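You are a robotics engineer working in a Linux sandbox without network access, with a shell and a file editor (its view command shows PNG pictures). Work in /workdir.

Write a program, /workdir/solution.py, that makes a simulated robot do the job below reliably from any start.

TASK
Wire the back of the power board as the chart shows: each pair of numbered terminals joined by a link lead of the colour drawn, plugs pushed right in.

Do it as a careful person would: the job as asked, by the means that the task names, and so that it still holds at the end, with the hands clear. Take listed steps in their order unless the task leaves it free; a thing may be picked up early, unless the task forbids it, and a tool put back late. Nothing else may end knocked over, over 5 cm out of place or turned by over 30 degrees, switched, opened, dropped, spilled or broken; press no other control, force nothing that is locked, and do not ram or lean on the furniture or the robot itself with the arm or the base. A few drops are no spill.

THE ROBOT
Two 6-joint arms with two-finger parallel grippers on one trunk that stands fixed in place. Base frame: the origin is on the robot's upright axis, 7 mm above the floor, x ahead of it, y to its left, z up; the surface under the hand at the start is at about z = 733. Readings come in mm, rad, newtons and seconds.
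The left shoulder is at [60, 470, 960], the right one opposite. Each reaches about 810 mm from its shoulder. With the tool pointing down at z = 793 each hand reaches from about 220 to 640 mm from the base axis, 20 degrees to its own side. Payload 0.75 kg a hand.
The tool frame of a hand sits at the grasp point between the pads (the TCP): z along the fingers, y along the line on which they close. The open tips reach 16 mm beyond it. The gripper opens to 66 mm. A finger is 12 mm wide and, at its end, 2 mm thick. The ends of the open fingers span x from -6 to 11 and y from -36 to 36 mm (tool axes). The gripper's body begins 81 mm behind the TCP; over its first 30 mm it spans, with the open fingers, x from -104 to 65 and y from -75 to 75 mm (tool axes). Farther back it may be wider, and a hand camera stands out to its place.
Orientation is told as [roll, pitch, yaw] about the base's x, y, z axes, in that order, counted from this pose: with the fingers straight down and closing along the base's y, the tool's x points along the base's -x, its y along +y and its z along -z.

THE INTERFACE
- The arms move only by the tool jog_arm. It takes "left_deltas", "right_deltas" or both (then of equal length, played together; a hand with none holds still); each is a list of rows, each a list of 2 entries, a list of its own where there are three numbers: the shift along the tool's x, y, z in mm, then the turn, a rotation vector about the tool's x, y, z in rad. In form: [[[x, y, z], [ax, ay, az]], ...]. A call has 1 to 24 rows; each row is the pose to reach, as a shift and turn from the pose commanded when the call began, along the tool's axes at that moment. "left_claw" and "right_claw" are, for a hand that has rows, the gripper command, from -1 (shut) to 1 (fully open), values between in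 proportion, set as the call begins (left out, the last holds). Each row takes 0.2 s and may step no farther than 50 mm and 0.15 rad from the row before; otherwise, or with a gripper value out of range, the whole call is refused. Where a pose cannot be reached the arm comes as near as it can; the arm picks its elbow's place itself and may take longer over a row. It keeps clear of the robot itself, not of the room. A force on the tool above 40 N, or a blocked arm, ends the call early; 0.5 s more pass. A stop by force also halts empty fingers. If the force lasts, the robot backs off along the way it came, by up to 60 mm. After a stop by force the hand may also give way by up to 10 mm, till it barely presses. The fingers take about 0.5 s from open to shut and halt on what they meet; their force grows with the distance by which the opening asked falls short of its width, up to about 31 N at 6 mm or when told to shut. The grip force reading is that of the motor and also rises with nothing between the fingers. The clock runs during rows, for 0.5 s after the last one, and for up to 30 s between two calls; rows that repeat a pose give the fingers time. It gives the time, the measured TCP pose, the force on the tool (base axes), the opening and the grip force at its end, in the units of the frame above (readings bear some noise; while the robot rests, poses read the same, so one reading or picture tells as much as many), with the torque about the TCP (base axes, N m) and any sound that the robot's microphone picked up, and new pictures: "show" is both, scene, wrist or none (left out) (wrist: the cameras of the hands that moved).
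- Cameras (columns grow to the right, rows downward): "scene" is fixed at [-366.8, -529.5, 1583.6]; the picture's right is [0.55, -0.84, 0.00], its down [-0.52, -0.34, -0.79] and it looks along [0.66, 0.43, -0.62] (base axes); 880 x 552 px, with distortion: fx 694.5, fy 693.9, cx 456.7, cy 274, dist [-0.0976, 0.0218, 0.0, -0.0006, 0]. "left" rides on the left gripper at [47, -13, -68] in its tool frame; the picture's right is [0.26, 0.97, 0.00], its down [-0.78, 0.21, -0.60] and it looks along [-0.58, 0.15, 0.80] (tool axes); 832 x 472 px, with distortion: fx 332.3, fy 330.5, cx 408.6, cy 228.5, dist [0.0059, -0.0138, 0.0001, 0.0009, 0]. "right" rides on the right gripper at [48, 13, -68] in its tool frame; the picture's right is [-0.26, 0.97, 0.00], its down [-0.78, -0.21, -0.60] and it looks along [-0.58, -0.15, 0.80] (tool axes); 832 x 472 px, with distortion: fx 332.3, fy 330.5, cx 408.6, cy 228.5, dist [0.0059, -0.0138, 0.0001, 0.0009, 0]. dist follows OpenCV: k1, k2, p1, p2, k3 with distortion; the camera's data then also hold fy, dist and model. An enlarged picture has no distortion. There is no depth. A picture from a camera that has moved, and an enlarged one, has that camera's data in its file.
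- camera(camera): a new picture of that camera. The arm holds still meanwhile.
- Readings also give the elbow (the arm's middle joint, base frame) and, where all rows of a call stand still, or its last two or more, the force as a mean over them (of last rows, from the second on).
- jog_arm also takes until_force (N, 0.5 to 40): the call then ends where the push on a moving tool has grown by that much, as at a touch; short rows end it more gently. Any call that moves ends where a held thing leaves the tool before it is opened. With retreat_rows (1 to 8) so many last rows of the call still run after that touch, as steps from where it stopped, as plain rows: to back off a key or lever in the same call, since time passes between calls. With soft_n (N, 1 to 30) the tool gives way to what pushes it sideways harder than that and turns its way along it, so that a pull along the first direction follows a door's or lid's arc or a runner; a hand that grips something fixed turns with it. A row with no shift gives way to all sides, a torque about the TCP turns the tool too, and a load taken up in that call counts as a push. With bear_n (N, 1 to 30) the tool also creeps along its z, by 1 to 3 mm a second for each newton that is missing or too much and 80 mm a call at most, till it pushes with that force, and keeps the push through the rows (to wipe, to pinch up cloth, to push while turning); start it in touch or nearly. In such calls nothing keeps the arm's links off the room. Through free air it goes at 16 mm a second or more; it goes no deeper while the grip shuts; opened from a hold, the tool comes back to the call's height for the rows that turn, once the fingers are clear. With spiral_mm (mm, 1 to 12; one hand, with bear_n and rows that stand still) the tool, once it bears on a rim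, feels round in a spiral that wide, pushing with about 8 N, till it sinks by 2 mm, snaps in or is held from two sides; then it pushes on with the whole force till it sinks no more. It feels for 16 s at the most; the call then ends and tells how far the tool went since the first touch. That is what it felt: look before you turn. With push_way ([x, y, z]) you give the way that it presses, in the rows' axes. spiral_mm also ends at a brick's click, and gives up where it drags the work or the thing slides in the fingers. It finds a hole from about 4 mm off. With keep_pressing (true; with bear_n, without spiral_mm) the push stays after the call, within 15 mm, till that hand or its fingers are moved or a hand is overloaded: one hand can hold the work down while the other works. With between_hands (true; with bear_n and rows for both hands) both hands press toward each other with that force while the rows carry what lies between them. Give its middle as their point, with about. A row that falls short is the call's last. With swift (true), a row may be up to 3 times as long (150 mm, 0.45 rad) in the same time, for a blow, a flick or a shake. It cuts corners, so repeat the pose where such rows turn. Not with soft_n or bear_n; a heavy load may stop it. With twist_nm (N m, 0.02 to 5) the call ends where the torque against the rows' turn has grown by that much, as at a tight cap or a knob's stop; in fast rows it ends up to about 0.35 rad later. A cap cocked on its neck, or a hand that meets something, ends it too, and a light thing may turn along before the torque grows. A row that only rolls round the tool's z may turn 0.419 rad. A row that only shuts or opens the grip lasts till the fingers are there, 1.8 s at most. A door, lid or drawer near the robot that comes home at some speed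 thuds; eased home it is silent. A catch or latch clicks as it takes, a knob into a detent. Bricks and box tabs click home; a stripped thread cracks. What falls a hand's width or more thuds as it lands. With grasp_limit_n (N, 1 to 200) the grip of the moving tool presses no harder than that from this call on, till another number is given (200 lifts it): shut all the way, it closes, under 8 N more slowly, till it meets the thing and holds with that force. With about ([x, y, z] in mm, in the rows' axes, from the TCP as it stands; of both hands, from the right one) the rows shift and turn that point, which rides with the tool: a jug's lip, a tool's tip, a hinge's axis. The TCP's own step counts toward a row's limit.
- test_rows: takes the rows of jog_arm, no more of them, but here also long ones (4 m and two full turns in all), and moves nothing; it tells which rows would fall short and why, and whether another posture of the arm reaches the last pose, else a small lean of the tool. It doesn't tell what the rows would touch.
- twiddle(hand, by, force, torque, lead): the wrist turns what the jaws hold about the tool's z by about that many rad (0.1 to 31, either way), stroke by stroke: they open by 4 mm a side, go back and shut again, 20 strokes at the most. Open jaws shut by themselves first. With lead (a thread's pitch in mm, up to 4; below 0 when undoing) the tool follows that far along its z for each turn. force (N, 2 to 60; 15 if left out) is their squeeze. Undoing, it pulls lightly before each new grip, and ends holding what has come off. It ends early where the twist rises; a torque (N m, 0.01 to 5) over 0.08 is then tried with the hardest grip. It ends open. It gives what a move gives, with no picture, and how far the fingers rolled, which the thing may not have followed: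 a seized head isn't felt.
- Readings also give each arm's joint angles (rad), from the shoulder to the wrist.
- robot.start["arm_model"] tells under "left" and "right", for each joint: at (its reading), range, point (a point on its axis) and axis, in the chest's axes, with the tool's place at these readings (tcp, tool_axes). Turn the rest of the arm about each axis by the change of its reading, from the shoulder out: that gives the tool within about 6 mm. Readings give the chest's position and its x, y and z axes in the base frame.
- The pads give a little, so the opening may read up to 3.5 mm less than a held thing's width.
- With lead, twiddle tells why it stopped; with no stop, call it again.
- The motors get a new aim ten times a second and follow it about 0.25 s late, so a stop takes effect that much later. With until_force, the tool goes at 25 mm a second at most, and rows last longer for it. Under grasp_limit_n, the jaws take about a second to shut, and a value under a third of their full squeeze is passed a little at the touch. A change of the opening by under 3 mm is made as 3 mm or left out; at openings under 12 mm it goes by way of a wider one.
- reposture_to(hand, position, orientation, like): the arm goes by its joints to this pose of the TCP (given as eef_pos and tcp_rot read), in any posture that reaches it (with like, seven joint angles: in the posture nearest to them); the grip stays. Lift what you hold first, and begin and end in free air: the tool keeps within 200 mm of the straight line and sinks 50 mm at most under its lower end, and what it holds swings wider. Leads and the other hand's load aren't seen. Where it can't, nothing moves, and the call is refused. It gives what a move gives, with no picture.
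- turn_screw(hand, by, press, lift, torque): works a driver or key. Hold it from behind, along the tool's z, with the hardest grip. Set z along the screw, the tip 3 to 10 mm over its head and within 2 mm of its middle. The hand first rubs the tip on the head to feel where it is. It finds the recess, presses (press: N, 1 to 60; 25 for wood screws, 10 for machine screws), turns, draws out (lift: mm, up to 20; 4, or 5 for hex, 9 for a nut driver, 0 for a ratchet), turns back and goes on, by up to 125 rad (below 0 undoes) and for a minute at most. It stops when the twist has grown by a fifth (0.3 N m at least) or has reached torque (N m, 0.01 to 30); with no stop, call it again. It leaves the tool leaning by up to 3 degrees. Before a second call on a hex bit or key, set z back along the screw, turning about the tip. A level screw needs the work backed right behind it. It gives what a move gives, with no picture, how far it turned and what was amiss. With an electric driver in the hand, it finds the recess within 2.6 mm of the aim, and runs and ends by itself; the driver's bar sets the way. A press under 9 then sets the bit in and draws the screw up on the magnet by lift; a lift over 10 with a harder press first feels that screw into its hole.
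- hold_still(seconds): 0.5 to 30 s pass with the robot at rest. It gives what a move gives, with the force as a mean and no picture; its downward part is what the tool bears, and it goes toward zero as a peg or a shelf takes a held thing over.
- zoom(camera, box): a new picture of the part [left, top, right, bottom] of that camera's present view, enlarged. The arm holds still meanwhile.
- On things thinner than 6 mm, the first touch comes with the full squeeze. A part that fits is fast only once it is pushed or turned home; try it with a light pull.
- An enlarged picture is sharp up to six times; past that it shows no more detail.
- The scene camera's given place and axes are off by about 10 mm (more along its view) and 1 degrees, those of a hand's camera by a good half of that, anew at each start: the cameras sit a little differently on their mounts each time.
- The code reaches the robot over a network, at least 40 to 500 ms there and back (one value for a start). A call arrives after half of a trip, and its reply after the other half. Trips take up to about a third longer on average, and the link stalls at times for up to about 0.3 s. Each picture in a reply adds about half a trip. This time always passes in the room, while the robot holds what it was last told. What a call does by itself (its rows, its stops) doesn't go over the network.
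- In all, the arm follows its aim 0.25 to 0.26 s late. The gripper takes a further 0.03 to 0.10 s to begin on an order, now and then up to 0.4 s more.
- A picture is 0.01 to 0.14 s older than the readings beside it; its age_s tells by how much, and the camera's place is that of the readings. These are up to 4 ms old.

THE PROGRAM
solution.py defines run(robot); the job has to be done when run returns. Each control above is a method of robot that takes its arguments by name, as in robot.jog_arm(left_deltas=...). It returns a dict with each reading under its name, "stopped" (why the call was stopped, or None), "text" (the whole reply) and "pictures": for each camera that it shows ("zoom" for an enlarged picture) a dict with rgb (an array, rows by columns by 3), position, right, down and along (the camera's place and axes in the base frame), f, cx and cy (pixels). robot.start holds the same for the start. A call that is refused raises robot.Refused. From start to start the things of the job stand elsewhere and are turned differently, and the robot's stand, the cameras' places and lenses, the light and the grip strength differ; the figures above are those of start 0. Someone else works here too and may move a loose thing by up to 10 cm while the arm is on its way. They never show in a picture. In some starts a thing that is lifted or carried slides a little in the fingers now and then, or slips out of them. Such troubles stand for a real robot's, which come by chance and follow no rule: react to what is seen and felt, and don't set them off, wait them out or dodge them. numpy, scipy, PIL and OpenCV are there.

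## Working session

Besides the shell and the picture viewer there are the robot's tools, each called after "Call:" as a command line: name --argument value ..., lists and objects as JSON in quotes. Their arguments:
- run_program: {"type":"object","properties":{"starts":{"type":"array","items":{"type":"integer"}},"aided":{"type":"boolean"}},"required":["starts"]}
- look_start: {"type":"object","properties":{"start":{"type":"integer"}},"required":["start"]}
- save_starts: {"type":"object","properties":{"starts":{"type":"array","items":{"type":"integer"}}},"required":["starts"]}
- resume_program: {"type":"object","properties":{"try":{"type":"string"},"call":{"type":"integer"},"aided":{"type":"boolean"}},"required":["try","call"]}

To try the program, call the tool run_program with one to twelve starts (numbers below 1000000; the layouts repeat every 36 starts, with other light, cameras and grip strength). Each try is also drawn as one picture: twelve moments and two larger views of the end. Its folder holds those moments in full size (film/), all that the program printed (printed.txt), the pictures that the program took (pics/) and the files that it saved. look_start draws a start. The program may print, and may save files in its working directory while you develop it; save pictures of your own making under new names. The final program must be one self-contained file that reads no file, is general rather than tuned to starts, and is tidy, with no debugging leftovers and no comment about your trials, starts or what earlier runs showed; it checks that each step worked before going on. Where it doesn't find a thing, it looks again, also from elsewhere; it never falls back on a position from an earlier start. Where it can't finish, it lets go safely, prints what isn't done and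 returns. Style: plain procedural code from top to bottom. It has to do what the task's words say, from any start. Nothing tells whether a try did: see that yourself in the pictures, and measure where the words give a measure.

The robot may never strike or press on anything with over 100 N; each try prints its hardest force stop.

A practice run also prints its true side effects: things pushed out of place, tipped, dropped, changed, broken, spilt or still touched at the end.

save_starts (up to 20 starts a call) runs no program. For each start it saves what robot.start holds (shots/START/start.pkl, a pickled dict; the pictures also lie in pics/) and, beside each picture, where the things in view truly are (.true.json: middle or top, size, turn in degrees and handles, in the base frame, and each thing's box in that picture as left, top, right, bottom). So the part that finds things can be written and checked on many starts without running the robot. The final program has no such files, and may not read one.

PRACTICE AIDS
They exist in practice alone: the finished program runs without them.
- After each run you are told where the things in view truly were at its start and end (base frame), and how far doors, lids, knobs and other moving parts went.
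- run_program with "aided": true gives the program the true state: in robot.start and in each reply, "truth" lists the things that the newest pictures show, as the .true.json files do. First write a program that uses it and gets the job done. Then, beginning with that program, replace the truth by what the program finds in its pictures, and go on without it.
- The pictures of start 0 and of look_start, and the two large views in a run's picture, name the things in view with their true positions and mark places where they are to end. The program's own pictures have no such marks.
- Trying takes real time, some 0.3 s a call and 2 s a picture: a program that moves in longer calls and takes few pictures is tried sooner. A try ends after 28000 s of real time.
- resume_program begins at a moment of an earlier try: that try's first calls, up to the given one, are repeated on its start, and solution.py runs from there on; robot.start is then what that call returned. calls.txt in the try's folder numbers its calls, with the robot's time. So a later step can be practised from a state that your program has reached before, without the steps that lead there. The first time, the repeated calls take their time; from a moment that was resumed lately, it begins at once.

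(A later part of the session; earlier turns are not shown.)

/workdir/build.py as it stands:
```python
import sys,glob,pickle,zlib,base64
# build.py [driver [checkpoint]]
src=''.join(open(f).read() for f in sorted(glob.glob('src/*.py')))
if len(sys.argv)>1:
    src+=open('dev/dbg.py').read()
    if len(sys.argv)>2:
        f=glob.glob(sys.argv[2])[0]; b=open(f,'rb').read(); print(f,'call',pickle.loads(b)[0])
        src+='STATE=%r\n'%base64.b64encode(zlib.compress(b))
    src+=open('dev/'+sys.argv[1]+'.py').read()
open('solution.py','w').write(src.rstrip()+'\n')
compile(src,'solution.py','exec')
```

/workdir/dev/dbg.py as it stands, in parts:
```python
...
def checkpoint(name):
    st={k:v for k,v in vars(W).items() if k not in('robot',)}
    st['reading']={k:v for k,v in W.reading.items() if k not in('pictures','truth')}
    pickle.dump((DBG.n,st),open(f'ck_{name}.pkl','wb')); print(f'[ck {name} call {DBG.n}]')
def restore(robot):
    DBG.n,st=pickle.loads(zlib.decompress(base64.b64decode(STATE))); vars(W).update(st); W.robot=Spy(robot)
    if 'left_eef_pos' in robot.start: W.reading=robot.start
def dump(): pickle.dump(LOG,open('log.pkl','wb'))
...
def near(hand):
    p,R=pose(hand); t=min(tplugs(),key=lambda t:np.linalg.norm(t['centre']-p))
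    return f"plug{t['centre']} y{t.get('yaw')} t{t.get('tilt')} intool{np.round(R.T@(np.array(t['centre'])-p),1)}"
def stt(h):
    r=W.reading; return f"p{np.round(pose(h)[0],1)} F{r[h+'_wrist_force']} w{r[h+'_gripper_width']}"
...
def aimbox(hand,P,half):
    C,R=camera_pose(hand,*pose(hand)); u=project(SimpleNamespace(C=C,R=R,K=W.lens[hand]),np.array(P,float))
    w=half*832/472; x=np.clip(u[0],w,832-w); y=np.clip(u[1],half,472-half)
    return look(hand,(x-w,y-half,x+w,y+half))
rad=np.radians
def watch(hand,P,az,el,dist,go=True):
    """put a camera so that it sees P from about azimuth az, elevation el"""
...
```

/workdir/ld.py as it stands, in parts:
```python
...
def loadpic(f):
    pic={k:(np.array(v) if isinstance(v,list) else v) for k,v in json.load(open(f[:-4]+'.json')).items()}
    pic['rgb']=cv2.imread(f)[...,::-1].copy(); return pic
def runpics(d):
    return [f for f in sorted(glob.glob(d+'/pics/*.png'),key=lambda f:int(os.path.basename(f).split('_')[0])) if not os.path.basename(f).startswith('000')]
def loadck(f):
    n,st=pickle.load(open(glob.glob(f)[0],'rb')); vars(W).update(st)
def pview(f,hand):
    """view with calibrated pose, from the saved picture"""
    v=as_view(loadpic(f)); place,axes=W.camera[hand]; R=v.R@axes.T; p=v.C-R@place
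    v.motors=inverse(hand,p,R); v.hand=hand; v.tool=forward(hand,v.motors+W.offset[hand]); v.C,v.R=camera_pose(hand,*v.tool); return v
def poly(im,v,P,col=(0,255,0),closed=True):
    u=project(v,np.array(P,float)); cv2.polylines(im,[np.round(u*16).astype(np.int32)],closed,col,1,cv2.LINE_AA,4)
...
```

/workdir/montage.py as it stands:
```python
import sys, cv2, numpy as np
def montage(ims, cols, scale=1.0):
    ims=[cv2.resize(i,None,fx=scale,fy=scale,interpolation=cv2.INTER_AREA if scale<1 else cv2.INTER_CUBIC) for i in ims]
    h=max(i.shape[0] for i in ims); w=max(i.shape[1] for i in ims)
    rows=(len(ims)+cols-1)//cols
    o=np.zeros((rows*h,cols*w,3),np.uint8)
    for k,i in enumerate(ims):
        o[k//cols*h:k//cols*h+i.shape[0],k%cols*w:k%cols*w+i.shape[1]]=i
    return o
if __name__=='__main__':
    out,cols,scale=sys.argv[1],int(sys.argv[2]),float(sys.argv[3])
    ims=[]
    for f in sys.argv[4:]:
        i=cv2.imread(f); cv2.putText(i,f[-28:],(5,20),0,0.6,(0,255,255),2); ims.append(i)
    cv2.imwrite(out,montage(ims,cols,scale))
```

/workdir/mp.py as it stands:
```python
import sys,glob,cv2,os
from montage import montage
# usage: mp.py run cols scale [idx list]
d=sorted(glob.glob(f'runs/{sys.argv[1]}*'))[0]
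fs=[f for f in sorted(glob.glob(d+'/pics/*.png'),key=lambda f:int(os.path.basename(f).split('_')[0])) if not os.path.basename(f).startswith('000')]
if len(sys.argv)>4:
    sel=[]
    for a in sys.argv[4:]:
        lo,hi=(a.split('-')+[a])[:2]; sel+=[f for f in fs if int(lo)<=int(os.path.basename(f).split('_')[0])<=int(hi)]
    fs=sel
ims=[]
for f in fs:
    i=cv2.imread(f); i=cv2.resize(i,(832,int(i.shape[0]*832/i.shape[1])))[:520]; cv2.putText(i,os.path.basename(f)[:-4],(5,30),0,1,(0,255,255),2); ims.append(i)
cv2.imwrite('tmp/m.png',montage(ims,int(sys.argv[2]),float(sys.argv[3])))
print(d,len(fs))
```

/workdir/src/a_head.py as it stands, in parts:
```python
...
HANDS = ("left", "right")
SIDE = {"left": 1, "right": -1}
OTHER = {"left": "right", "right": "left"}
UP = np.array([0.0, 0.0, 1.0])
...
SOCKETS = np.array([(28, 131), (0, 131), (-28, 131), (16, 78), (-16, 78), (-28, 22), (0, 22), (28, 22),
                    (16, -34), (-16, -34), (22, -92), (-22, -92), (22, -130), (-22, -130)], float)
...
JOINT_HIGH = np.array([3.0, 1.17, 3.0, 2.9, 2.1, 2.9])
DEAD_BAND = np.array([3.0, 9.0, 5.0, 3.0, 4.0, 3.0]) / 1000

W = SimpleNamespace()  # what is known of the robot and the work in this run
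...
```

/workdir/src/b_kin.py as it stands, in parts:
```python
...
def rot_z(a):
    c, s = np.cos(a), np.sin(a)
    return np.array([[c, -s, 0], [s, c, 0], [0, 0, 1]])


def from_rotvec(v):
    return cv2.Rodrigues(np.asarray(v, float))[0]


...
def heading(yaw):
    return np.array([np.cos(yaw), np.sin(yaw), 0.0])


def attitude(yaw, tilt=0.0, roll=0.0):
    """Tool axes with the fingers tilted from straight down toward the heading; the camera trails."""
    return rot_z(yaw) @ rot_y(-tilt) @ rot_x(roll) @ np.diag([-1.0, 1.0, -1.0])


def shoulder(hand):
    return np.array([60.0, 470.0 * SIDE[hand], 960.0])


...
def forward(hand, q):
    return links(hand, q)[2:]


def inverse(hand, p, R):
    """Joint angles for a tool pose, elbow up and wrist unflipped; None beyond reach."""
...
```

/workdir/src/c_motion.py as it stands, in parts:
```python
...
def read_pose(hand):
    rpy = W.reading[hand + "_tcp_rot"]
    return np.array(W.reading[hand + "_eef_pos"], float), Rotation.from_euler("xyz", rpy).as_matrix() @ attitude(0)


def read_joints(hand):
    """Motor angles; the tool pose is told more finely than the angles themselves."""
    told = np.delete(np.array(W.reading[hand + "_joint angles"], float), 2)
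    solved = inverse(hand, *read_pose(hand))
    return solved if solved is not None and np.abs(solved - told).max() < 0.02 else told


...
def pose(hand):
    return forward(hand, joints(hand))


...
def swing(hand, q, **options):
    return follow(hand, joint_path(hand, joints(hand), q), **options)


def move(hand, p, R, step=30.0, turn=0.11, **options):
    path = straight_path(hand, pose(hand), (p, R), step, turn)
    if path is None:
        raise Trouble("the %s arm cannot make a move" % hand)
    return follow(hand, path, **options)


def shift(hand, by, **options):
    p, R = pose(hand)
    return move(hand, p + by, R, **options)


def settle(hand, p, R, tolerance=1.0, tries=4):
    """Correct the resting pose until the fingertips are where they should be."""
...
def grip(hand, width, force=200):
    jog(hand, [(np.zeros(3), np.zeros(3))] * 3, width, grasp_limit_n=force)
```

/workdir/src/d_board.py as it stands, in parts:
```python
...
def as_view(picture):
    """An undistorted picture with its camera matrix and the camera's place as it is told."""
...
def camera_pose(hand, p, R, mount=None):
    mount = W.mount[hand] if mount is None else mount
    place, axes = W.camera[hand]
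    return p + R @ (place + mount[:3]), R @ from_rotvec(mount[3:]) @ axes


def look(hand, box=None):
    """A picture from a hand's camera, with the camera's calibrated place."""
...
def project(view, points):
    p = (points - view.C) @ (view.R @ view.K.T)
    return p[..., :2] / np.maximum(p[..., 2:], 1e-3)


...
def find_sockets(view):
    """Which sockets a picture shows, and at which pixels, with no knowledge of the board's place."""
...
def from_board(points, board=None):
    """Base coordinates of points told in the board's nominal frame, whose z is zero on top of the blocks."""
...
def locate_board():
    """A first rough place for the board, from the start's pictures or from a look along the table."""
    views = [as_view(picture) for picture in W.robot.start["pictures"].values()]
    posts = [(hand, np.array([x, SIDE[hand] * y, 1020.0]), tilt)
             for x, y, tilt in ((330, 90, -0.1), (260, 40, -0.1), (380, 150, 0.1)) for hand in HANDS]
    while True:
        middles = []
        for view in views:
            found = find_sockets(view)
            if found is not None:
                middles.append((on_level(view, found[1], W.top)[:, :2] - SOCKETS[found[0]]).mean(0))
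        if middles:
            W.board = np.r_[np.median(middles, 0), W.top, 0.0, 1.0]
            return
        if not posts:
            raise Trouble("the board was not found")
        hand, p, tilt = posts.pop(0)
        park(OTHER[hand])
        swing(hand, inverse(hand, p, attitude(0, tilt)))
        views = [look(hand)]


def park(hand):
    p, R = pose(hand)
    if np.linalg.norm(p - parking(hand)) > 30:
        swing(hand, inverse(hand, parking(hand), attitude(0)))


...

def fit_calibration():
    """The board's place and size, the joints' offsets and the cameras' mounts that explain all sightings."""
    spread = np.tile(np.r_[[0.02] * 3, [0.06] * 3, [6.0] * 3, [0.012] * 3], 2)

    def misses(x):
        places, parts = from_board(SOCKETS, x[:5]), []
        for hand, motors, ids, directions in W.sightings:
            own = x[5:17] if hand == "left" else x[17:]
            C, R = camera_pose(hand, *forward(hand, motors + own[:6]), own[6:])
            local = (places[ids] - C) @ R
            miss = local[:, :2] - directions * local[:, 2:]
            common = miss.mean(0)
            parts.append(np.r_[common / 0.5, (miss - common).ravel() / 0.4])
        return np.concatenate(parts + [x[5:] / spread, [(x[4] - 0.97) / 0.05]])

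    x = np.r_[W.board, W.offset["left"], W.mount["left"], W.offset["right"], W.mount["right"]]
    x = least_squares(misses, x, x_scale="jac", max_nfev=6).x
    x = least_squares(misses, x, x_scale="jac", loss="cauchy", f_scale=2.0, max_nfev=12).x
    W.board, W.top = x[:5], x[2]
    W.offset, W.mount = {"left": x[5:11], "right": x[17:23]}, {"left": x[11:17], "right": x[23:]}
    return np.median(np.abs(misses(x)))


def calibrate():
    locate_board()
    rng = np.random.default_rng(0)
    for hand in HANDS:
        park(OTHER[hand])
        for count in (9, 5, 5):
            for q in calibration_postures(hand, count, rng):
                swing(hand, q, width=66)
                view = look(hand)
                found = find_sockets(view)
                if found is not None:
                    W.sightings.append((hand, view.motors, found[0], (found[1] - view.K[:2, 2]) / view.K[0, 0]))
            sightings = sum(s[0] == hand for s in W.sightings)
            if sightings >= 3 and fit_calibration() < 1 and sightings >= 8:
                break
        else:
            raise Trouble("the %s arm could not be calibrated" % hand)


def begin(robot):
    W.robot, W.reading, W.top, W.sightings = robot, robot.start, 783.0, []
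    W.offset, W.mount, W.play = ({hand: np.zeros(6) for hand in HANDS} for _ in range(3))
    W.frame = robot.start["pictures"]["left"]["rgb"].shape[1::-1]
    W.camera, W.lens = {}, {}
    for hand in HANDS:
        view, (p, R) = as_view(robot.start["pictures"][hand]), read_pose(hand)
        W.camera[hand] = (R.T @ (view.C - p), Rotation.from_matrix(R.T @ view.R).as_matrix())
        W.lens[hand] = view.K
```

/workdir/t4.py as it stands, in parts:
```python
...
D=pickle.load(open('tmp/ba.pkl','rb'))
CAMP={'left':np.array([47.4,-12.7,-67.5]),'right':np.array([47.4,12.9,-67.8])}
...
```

View /workdir/tmp/m.png

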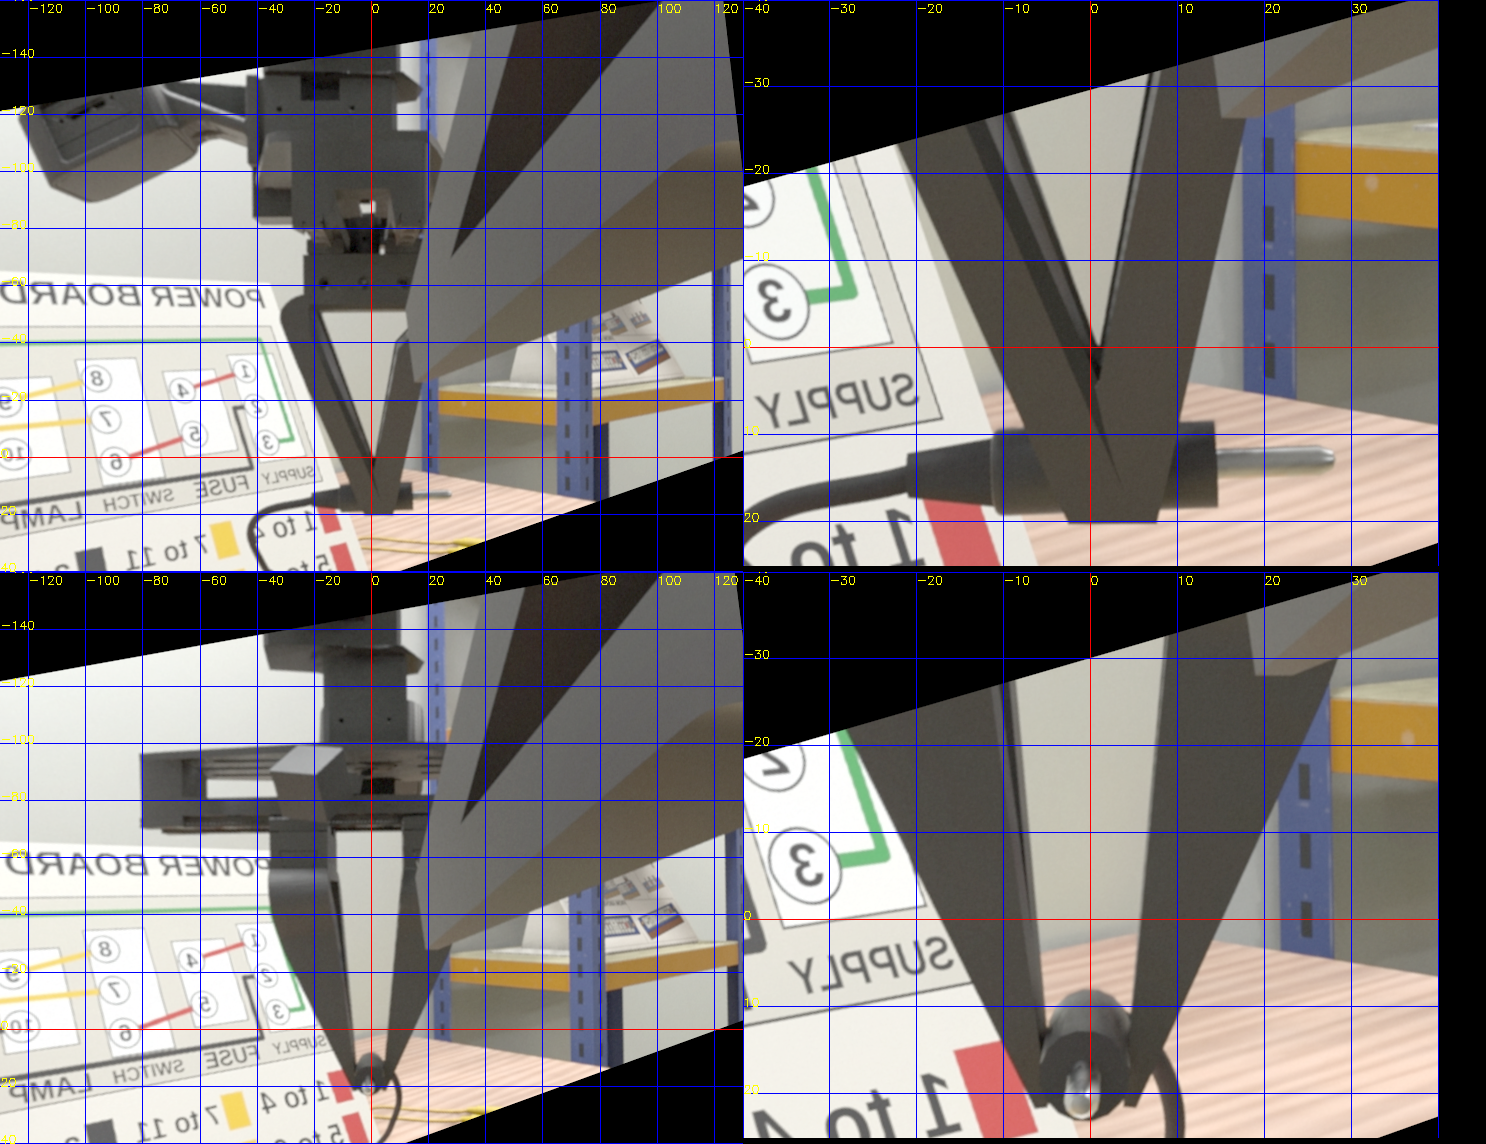

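```bash
cd /workdir && cat > t8.py <<'E'
exec(open('ld.py').read()); loadck('runs/008_start1/ck_cal.pkl'); ims=[]
fs=runpics('runs/008_start1'); print(len(fs))
for hand,f in (('left',fs[:9]),('right',fs[-9:])):
    vs=[pview(x,hand) for x in f]; im=np.max([v.rgb for v in vs],0)[...,::-1].copy(); v=vs[0]; p,R=v.tool
    im=cv2.resize(im,None,fx=2,fy=2,interpolation=cv2.INTER_CUBIC); v.K=np.array([[2,0,.5],[0,2,.5],[0,0,1]])@v.K
    for s in(1,-1): poly(im,v,p+np.array([[-2.5,33*s,16],[7.7,33*s,16],[7.7,34.7*s,16],[-2.5,34.7*s,16]])@R.T,(0,255,0))
    ims.append(im[250:750,300:1400])
cv2.imwrite('tmp/m.png',montage(ims,1,1))
E
python3 t8.py; cat t4.py | head -60
```

```text
23
exec(open('ld.py').read())
D=pickle.load(open('tmp/ba.pkl','rb'))
CAMP={'left':np.array([47.4,-12.7,-67.5]),'right':np.array([47.4,12.9,-67.8])}
def tau(h,q):
    ax,pts,p,R=links(h,q); e,w,o=pts[2],pts[3],pts[0]
    m=[(0.8,o+(e-o)*.66,1),(0.75,e+(w-e)*.63,2),(0.85,w+R@[-12,0,95],5)]; t=np.zeros(6)
    for mass,c,last in m:
        for j in range(last+1): t[j]+=np.cross((c-pts[j])/1000,[0,0,-9.81*mass])@ax[j]
    return t
def play(hist,w=0.01):
    s=np.zeros(6)
    for a,b in zip(hist,hist[1:]): s=np.clip(s+(b-a)/w,-1,1)
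    return s
for s,(M,obs) in D.items():
    for o in obs:
        h=o['h']; W.reading=o['r']; o['q']=read_joints(h); o['tau']=tau(h,o['q']); o['dir']=play(o['hist'])
        p,R=read_pose(h); o['cR']=R.T@np.stack([o['pic'][k] for k in ('right','down','along')],1); o['Rm']=from_rotvec(o['x'][:3])
    for feat in ('','t','tr','tg','tgrb','tl'):
        def res(x,full=False):
            Rb=rot_z(x[3]); out=[]
            for o in obs:
                h=o['h']; y=x[5:35] if h=='left' else x[35:65]
                q=o['q']+y[:6]
                if 'g' in feat: q=q+y[12:18]*o['tau']*0.3
                if 'b' in feat: q=q+y[18:24]*o['dir']
                p,R=forward(h,q)
                if 'l' in feat:
                    pts=links(h,q)[1]; p=p+(pts[2]-pts[1])*y[12]+(pts[3]-pts[2])*y[13]
                if 'r' in feat: T=from_rotvec([y[27],y[28],0]); p=shoulder(h)+T@(p-shoulder(h)); R=T@R
                if 't' in feat: p=p+y[24:27]*300
                C=p+R@(CAMP[h]+y[6:9]*100); Rc=R@from_rotvec(y[9:12])@o['cR']
                out.append(np.r_[Rc@o['x'][3:]*x[4]+C-x[:3],cv2.Rodrigues(Rc@o['Rm']@Rb.T)[0].ravel()*250])
            out=np.array(out)
            return out if full else np.r_[out.ravel(),x[5:]*10]
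        x0=np.r_[450,0,780,0,1,np.zeros(60)]
        x=least_squares(res,x0,x_scale='jac',max_nfev=8).x; r=res(x,True)
        print(s,feat,'rms',np.sqrt((r**2).mean(0)),'board',x[:5])
        if feat in('t','tgrb'):
          for y in (x[5:35],x[35:65]): print('   off',np.degrees(y[:6]),'cam',y[6:9]*100,np.degrees(y[9:12]),'t',y[24:27]*300,*(['r',np.degrees(y[27:29]),'g',np.degrees(y[13:17]*.3)] if len(feat)>1 else []))
```

View /workdir/tmp/m.png

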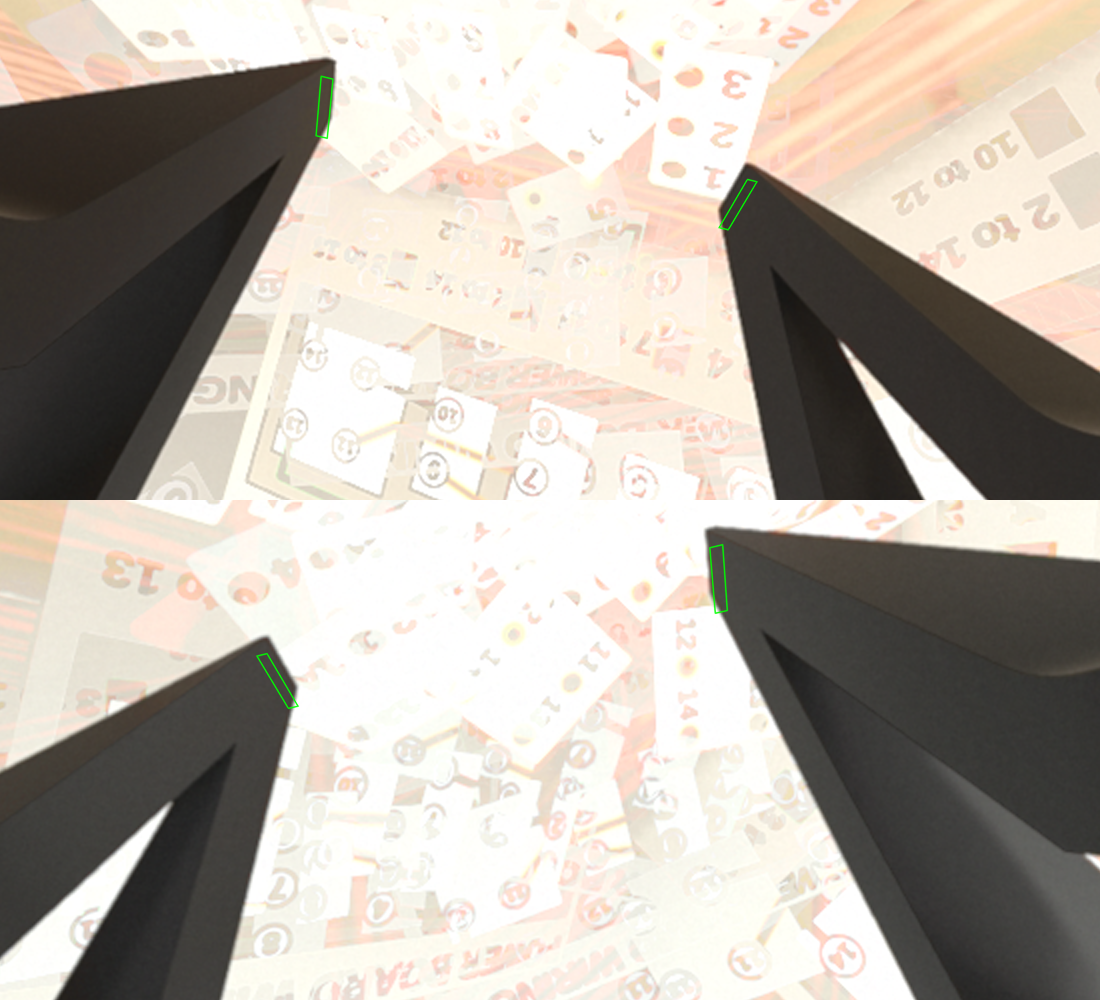

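```bash
cd /workdir && cat > t9.py <<'E'
exec(open('t4.py').read().split("for s,(M,obs)")[0])
def tips(imgs,K,C,R):
    """pixels of the two fingertips: the silhouette's farthest points along the tool's z"""
    light=np.max([i.max(2) for i in imgs],0).astype(np.float32); v=SimpleNamespace(K=K,C=C,R=R); out=[]
    for s in(1,-1):
        x,z=np.meshgrid(np.arange(-16,24,.1),np.arange(-4,32,.1)); m=project(v,np.stack([x,0*x+33*s,z],-1)).astype(np.float32)
        im=cv2.remap(light,m[...,0],m[...,1],cv2.INTER_LINEAR); out.append(im)
    return out
ims=[];FULL={}
for s,(M,obs) in D.items():
    for o in obs:
        h=o['h']; W.reading=o['r']; o['q']=read_joints(h)
        p,R=read_pose(h); o['cR']=R.T@np.stack([o['pic'][k] for k in ('right','down','along')],1); o['Rm']=from_rotvec(o['x'][:3])
    def res(x):
        Rb=rot_z(x[3]); out=[]
        for o in obs:
            h=o['h']; y=x[5:20] if h=='left' else x[20:]
            p,R=forward(h,o['q']+y[:6]); p=p+y[12:15]*300
            C=p+R@(CAMP[h]+y[6:9]*100); Rc=R@from_rotvec(y[9:12])@o['cR']
            out.append(np.r_[Rc@o['x'][3:]*x[4]+C-x[:3],cv2.Rodrigues(Rc@o['Rm']@Rb.T)[0].ravel()*250])
        return np.r_[np.ravel(out),x[5:]*10]
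    x=least_squares(res,np.r_[450,0,780,0,1,np.zeros(30)],x_scale='jac',max_nfev=8).x; print(s,x[:5])
    for h,y in(('left',x[5:20]),('right',x[20:])):
        os_=[o for o in obs if o['h']==h and 'zoom' in o['f']]; vs=[as_view(loadpic(o['f'])) for o in os_[:12]]
        C=CAMP[h]+y[6:9]*100; R=from_rotvec(y[9:12])@os_[0]['cR']; print(h,np.degrees(y[:6]),y[6:9]*100,np.degrees(y[9:12]),y[12:]*300)
        FULL[s,h]=(x,C,R)
        a,b=tips([v.rgb for v in vs],vs[0].K,C,R); im=np.dstack([a,b,b]).astype(np.uint8)
        for X in range(-10,21,10): cv2.line(im,((X+16)*10,0),((X+16)*10,360),(0,255,0))
        for Z in (0,10,16,20): cv2.line(im,(0,(Z+4)*10),(400,(Z+4)*10),(0,255,0))
        ims.append(im)
pickle.dump(FULL,open('tmp/full.pkl','wb'))
cv2.imwrite('tmp/m.png',montage(ims,3,1))
E
python3 t9.py
```

```text
1 [529.34 104.37 781.62   0.13   1.  ]
left [ 0.65  0.5  -0.08 -5.34  3.41  3.15] [ 3.07 -4.58 -3.1 ] [ 0.99  0.21 -2.13] [-0.29 -1.92 -0.25]
right [ 0.39 -0.13  0.15  0.9  -0.42  0.27] [-2.35  2.97  1.01] [ 0.03  0.18 -0.71] [0.29 1.92 0.25]
29 [424.09 -88.16 782.74   0.03   0.95]
left [ 1.49  0.25 -0.12 -5.1  -1.31  0.74] [-4.94  1.05 -3.2 ] [-0.46 -0.21 -0.67] [-1.81 -3.57 -0.81]
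right [ 0.4   0.21 -0.36 -2.32  0.49 -2.  ] [  8.9    3.8  -10.47] [-0.47  0.8  -2.37] [1.81 3.57 0.81]
12 [392.19  71.99 784.69   0.06   0.98]
left [-0.53 -0.12  0.04  1.82  0.15 -0.74] [ 4.88  2.03 -7.66] [ 0.27 -0.17 -0.17] [ 0.38 -0.09  1.3 ]
right [-0.28 -0.36 -0.15  0.44  0.92  0.7 ] [-2.62 -5.36  3.63] [-0.45 -0.13  1.96] [-0.38  0.09 -1.3 ]
```

View /workdir/tmp/m.png

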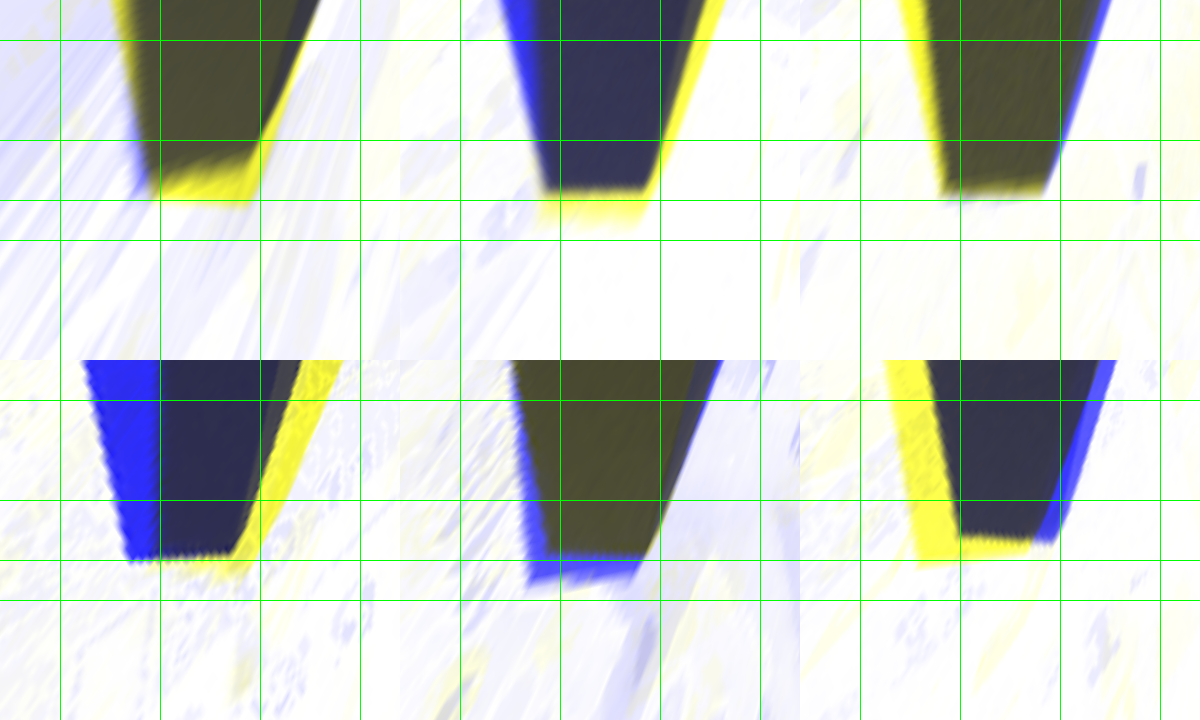

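```bash
cd /workdir && python3 - <<'E'
s=open('src/d_board.py').read()
s=s.replace('''def fit_calibration():
    """The board's place and size, the joints' offsets and the cameras' mounts that explain all sightings."""
    spread = np.tile(np.r_[[0.02] * 3, [0.06] * 3, [6.0] * 3, [0.012] * 3], 2)

    def misses(x):
        places, parts = from_board(SOCKETS, x[:5]), []
        for hand, motors, ids, directions in W.sightings:
            own = x[5:17] if hand == "left" else x[17:]
            C, R = camera_pose(hand, *forward(hand, motors + own[:6]), own[6:])
            local = (places[ids] - C) @ R
''','''def finger_hull(width, side, length=60.0):
    """Corners, in the tool's frame, of the wedge that ends a finger."""
    return np.array([(x, side * (width / 2 + y), FINGERTIP[2] - back) for back in (0, length)
                     for x in (-1.7 - 0.45 * back, 8.5 + 0.215 * back) for y in (0.075 * back, 1.7 + 0.44 * back)])


def fill_hull(image, pixels, value):
    cv2.fillConvexPoly(image, cv2.convexHull(np.round(np.clip(pixels, -9000, 9000) * 16).astype(np.int32)),
                       value, cv2.LINE_AA, 4)


def find_fingertips(hand, views):
    """Directions from a hand's camera to its open fingertips, which stay dark in all its pictures."""
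    dark = -np.log(np.max([view.rgb.max(2) for view in views], 0).clip(70, 170).astype(np.float32))
    own = SimpleNamespace(K=views[0].K)
    own.C, own.R = camera_pose(hand, np.zeros(3), np.eye(3))
    directions = []
    for side in (1, -1):
        tip = project(own, FINGERTIP + [0, 33 * side, 0])
        stencil = np.zeros((61, 61), np.uint8)
        fill_hull(stencil, project(own, finger_hull(66, side)) - tip + 30, 255)
        patch = cv2.getRectSubPix(dark, (161, 161), tuple(map(float, tip)))
        score = cv2.resize(cv2.matchTemplate(patch, stencil.astype(np.float32), cv2.TM_CCOEFF_NORMED),
                           None, fx=4, fy=4, interpolation=cv2.INTER_CUBIC)
        _, best, _, place = cv2.minMaxLoc(score)
        if best < 0.85:
            return None
        directions.append((tip + (np.array(place) - 1.5) / 4 - 50 - own.K[:2, 2]) / own.K[0, 0])
    return np.array(directions)


def fit_calibration():
    """The board's place and size, the arms' errors and the cameras' mounts that explain all sightings."""
    spread = np.tile(np.r_[[0.012] * 3, [0.05] * 3, [6.0] * 3, [0.02] * 3, [2.0] * 3], 2)
    tips = FINGERTIP + np.array([[0, 33, 0], [0, -33, 0]])

    def misses(x):
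        places, parts, errors = from_board(SOCKETS, x[:5]), [], dict(zip(HANDS, x[5:].reshape(2, 15)))
        for hand, directions in W.fingertips.items():
            if directions is not None:
                C, R = camera_pose(hand, np.zeros(3), np.eye(3), errors[hand][6:12])
                local = (tips - C) @ R
                parts.append((local[:, :2] - directions * local[:, 2:]).ravel() / 0.15)
        for hand, motors, ids, directions in W.sightings:
            own = errors[hand]
            C, R = camera_pose(hand, *forward(hand, motors + own[:6]), own[6:12])
            local = (places[ids] - C + W.stand[hand] - own[12:]) @ R
''')
s=s.replace('''    x = np.r_[W.board, W.offset["left"], W.mount["left"], W.offset["right"], W.mount["right"]]
''','''    x = np.concatenate([W.board] + [np.r_[W.offset[hand], W.mount[hand], W.stand[hand]] for hand in HANDS])
''')
s=s.replace('''    W.board, W.top = x[:5], x[2]
    W.offset, W.mount = {"left": x[5:11], "right": x[17:23]}, {"left": x[11:17], "right": x[23:]}
    return np.median(np.abs(misses(x)))
''','''    misfit = np.median(np.abs(misses(x)))
    W.board, W.top = x[:5], x[2]
    for hand, own in zip(HANDS, x[5:].reshape(2, 15)):
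        W.offset[hand], W.mount[hand], W.stand[hand] = own[:6], own[6:12], own[12:]
    return misfit
''')
s=s.replace('''        park(OTHER[hand])
        for count in (9, 5, 5):''','''        park(OTHER[hand])
        views = []
        for count in (9, 5, 5):''')
s=s.replace('''                found = find_sockets(view)
                if found is not None:
                    W.sightings''','''                views.append(view)
                found = find_sockets(view)
                if found is not None:
                    W.sightings''')
s=s.replace('''            sightings = sum(s[0] == hand for s in W.sightings)
            if sightings >= 3 and fit_calibration() < 1 and sightings >= 8:
                break
''','''            sightings = sum(s[0] == hand for s in W.sightings)
            for _ in range(2 * (sightings >= 3)):
                W.fingertips[hand] = find_fingertips(hand, views)
                misfit = fit_calibration()
            if sightings >= 8 and misfit < 1 and W.fingertips[hand] is not None:
                break
''')
s=s.replace('''    W.offset, W.mount, W.play = ({hand: np.zeros(6) for hand in HANDS} for _ in range(3))
''','''    W.offset, W.mount, W.play, W.stand = ({hand: np.zeros(n) for hand in HANDS} for n in (6, 6, 6, 3))
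    W.fingertips = {}
''')
open('src/d_board.py','w').write(s)
s=open('src/a_head.py').read()
s=s.replace('DEAD_BAND =','FINGERTIP = np.array([3.4, 0.0, 16.0])  # between the ends of the fingers, in the tool\'s frame\nDEAD_BAND =')
open('src/a_head.py','w').write(s)
s=open('src/b_kin.py').read()
s=s.replace("return np.array([60.0, 470.0 * SIDE[hand], 960.0])","return np.array([60.0, 470.0 * SIDE[hand], 960.0]) + W.stand[hand]")
open('src/b_kin.py','w').write(s)
s=open('src/c_motion.py').read()
s=s.replace("solved = inverse(hand, *read_pose(hand))","p, R = read_pose(hand)\n    solved = inverse(hand, p + W.stand[hand], R)")
open('src/c_motion.py','w').write(s)
s=open('ld.py').read()
s=s.replace("v.motors=inverse(hand,p,R)","v.motors=inverse(hand,p+W.stand[hand],R)")
open('ld.py','w').write(s)
E
cat > t10.py <<'E'
exec(open('ld.py').read()); loadck('runs/009_start1/ck_held.pkl')
W.stand={h:np.zeros(3) for h in HANDS}; W.fingertips={}
fs=runpics('runs/008_start1'); FULL=pickle.load(open('tmp/full.pkl','rb'))
for hand,f in (('left',fs[:9]),('right',fs[-9:])):
    vs=[pview(x,hand) for x in f]
    for k in range(2):
        W.fingertips[hand]=find_fingertips(hand,vs); print(fit_calibration(),W.board)
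for h in HANDS: print(np.degrees(W.offset[h]),W.mount[h][:3],np.degrees(W.mount[h][3:]),W.stand[h], 'cam',camera_pose(h,np.zeros(3),np.eye(3))[0],FULL[1,h][1])
pickle.dump((70,vars(W)),open('tmp/ck_held.pkl','wb'))
E
python3 t10.py
cat > dev/e8.py <<'E'
def run(robot):
    restore(robot); h='left'
    yaw=W.board[3]-rad(160); out=heading(yaw); G=np.array([3.4,0,11.2]); R=attitude(yaw)
    def PP(d,z): return from_board([-63,60,z])+out*d-R@G,R
    watch('right',from_board([-75,60,-25]),1.3,0.3,260)
    swing(h,inverse(h,PP(38,40)[0],attitude(rad(-60)))); swing(h,inverse(h,*PP(38,40))); move(h,*PP(38,-20)); settle(h,*PP(38,-20)); move(h,*PP(36,-34),step=8); settle(h,*PP(36,-34)); print(stt(h),near(h))
    move(h,*PP(15,-34),step=8); settle(h,*PP(15,-34)); print(stt(h),near(h))
    Q=from_board([-70,60,-20]); aimbox('right',Q,50); look(h)
    checkpoint('atwall')
    grip(h,0,10)
    for z in (-24,-16,-8,0):
        n=PP(15,z); move(h,*n,step=3,turn=.05)
        aimbox('right',Q,50); print(z,stt(h),pose(h)[0]-n[0],near(h))
    look(h); grip(h,0); shift(h,out*3); shift(h,UP*40); look(h); print(stt(h),near(h))
    checkpoint('piv'); dump()
E
python3 build.py e8 tmp/ck_held.pkl
```

```text
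0.23970771062699847 [528.99 106.4  779.83   0.13   0.99]
0.24391995174736586 [529.05 106.34 779.78   0.13   0.99]
0.25285819696457545 [529.62 107.19 780.03   0.13   0.99]
0.2487855349890782 [529.53 107.01 779.94   0.13   0.99]
[ 0.57 -0.    0.57 -5.47  3.07  5.1 ] [ 3.25 -2.8  -2.03] [ 0.74  0.48 -0.09] [-0.05 -1.92  0.35] cam [ 50.63 -15.4  -68.68] [ 50.47 -17.28 -70.6 ]
[ 0.43 -0.07 -0.11  0.87 -0.42 -0.21] [-2.1   2.97  2.17] [ 0.05  0.4  -0.22] [ 0.05  1.92 -0.35] cam [ 44.74  15.99 -65.51] [ 45.05  15.87 -66.79]
tmp/ck_held.pkl call 70
```

Call:
resume_program --try "009_start1" --call 70 --aided true

```text
start 1: the program ran to its end; ended at 147 s after 35 calls; force stops 0; side effects: pw black1 b is still touched; picture: runs/012_start1/film.png
truly, at the start (base frame, mm): yellow link lead middle [718.0, 501.0, 732.0]; yellow link plug middle [652.0, 546.0, 735.0], turned 67.0 degrees; yellow link plug middle [639.0, 516.0, 735.0], turned 67.0 degrees; green link lead middle [478.0, 468.0, 744.0]; green link plug middle [363.0, 466.0, 747.0], turned 99.0 degrees; green link plug middle [367.0, 435.0, 747.0], turned 95.0 degrees; red link lead middle [461.0, 403.0, 744.0]; red link plug middle [390.0, 425.0, 747.0], turned 95.0 degrees; red link plug middle [396.0, 355.0, 747.0], turned 110.0 degrees; black link lead middle [490.0, 338.0, 744.0]; black link plug middle [379.0, 329.0, 747.0], turned 100.0 degrees; black link plug middle [400.0, 241.0, 747.0], turned 121.0 degrees; yellow link lead middle [594.0, -442.0, 732.0]; yellow link plug middle [505.0, -420.0, 735.0], turned 94.0 degrees; yellow link plug middle [531.0, -487.0, 735.0], turned 93.0 degrees; black link lead middle [562.0, -141.0, 744.0]
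truly, at the end (base frame, mm): yellow link lead middle [718.0, 501.0, 732.0]; yellow link plug middle [652.0, 546.0, 735.0], turned 67.0 degrees; yellow link plug middle [639.0, 516.0, 735.0], turned 67.0 degrees; green link lead middle [478.0, 468.0, 744.0]; green link plug middle [363.0, 466.0, 747.0], turned 100.0 degrees; green link plug middle [367.0, 435.0, 747.0], turned 94.0 degrees; red link lead middle [462.0, 403.0, 744.0]; red link plug middle [390.0, 425.0, 747.0], turned 95.0 degrees; red link plug middle [397.0, 356.0, 747.0], turned 111.0 degrees; black link lead middle [513.0, 210.0, 784.0]; black link plug middle [433.0, 317.0, 747.0], turned 73.0 degrees; black link plug middle [459.0, 143.0, 827.0], turned -58.0 degrees; yellow link lead middle [594.0, -442.0, 732.0]; yellow link plug middle [505.0, -420.0, 735.0], turned 94.0 degrees; yellow link plug middle [531.0, -487.0, 735.0], turned 93.0 degrees; black link lead middle [564.0, -141.0, 744.0]
watch [  1.3   0.3 260. ]
p[425.7 138.6 758.7] F[-4.2, 4.3, 7.4] w8.5 plug[437.0, 133.0, 747.0] y-63.0 t91 intool[ 7.3 10.3 11.7]
p[446.  148.8 758.1] F[-2.0, -8.5, 9.4] w8.5 plug[457.0, 142.0, 747.0] y-63.0 t91 intool[ 6.6 11.2 11.2]
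[ck atwall call 91]
-24 p[445.2 155.2 758.8] F[2.2, -9.6, 0.4] w9.1 [ 1.53  6.27 -8.67] plug[457.0, 149.0, 747.0] y-63.0 t91 intool[ 7.5 11.2 11.7]
-16 p[444.7 162.3 763.1] F[0.6, -5.5, -9.5] w9.0 [  1.07  13.35 -12.23] plug[456.0, 156.0, 751.0] y-62.0 t90 intool[ 6.9 11.4 11.7]
-8 p[445.1 158.  779.6] F[0.3, -2.3, -7.3] w9.1 [ 1.42  9.   -3.64] plug[456.0, 152.0, 767.0] y-58.0 t85 intool[ 6.8 10.8 12.3]
0 p[447.1 153.4 790.1] F[-1.3, 1.2, -8.2] w9.1 [ 3.44  4.42 -1.07] plug[458.0, 147.0, 777.0] y-57.0 t81 intool[ 6.6 10.7 13.1]
p[448.6 149.5 840.1] F[1.2, -0.4, -4.2] w8.5 plug[459.0, 143.0, 827.0] y-58.0 t80 intool[ 5.9 10.2 13.5]
[ck piv call 105]
```

```bash
cd /workdir && python3 mp.py 012 3 0.6
```

```text
runs/012_start1 9
```

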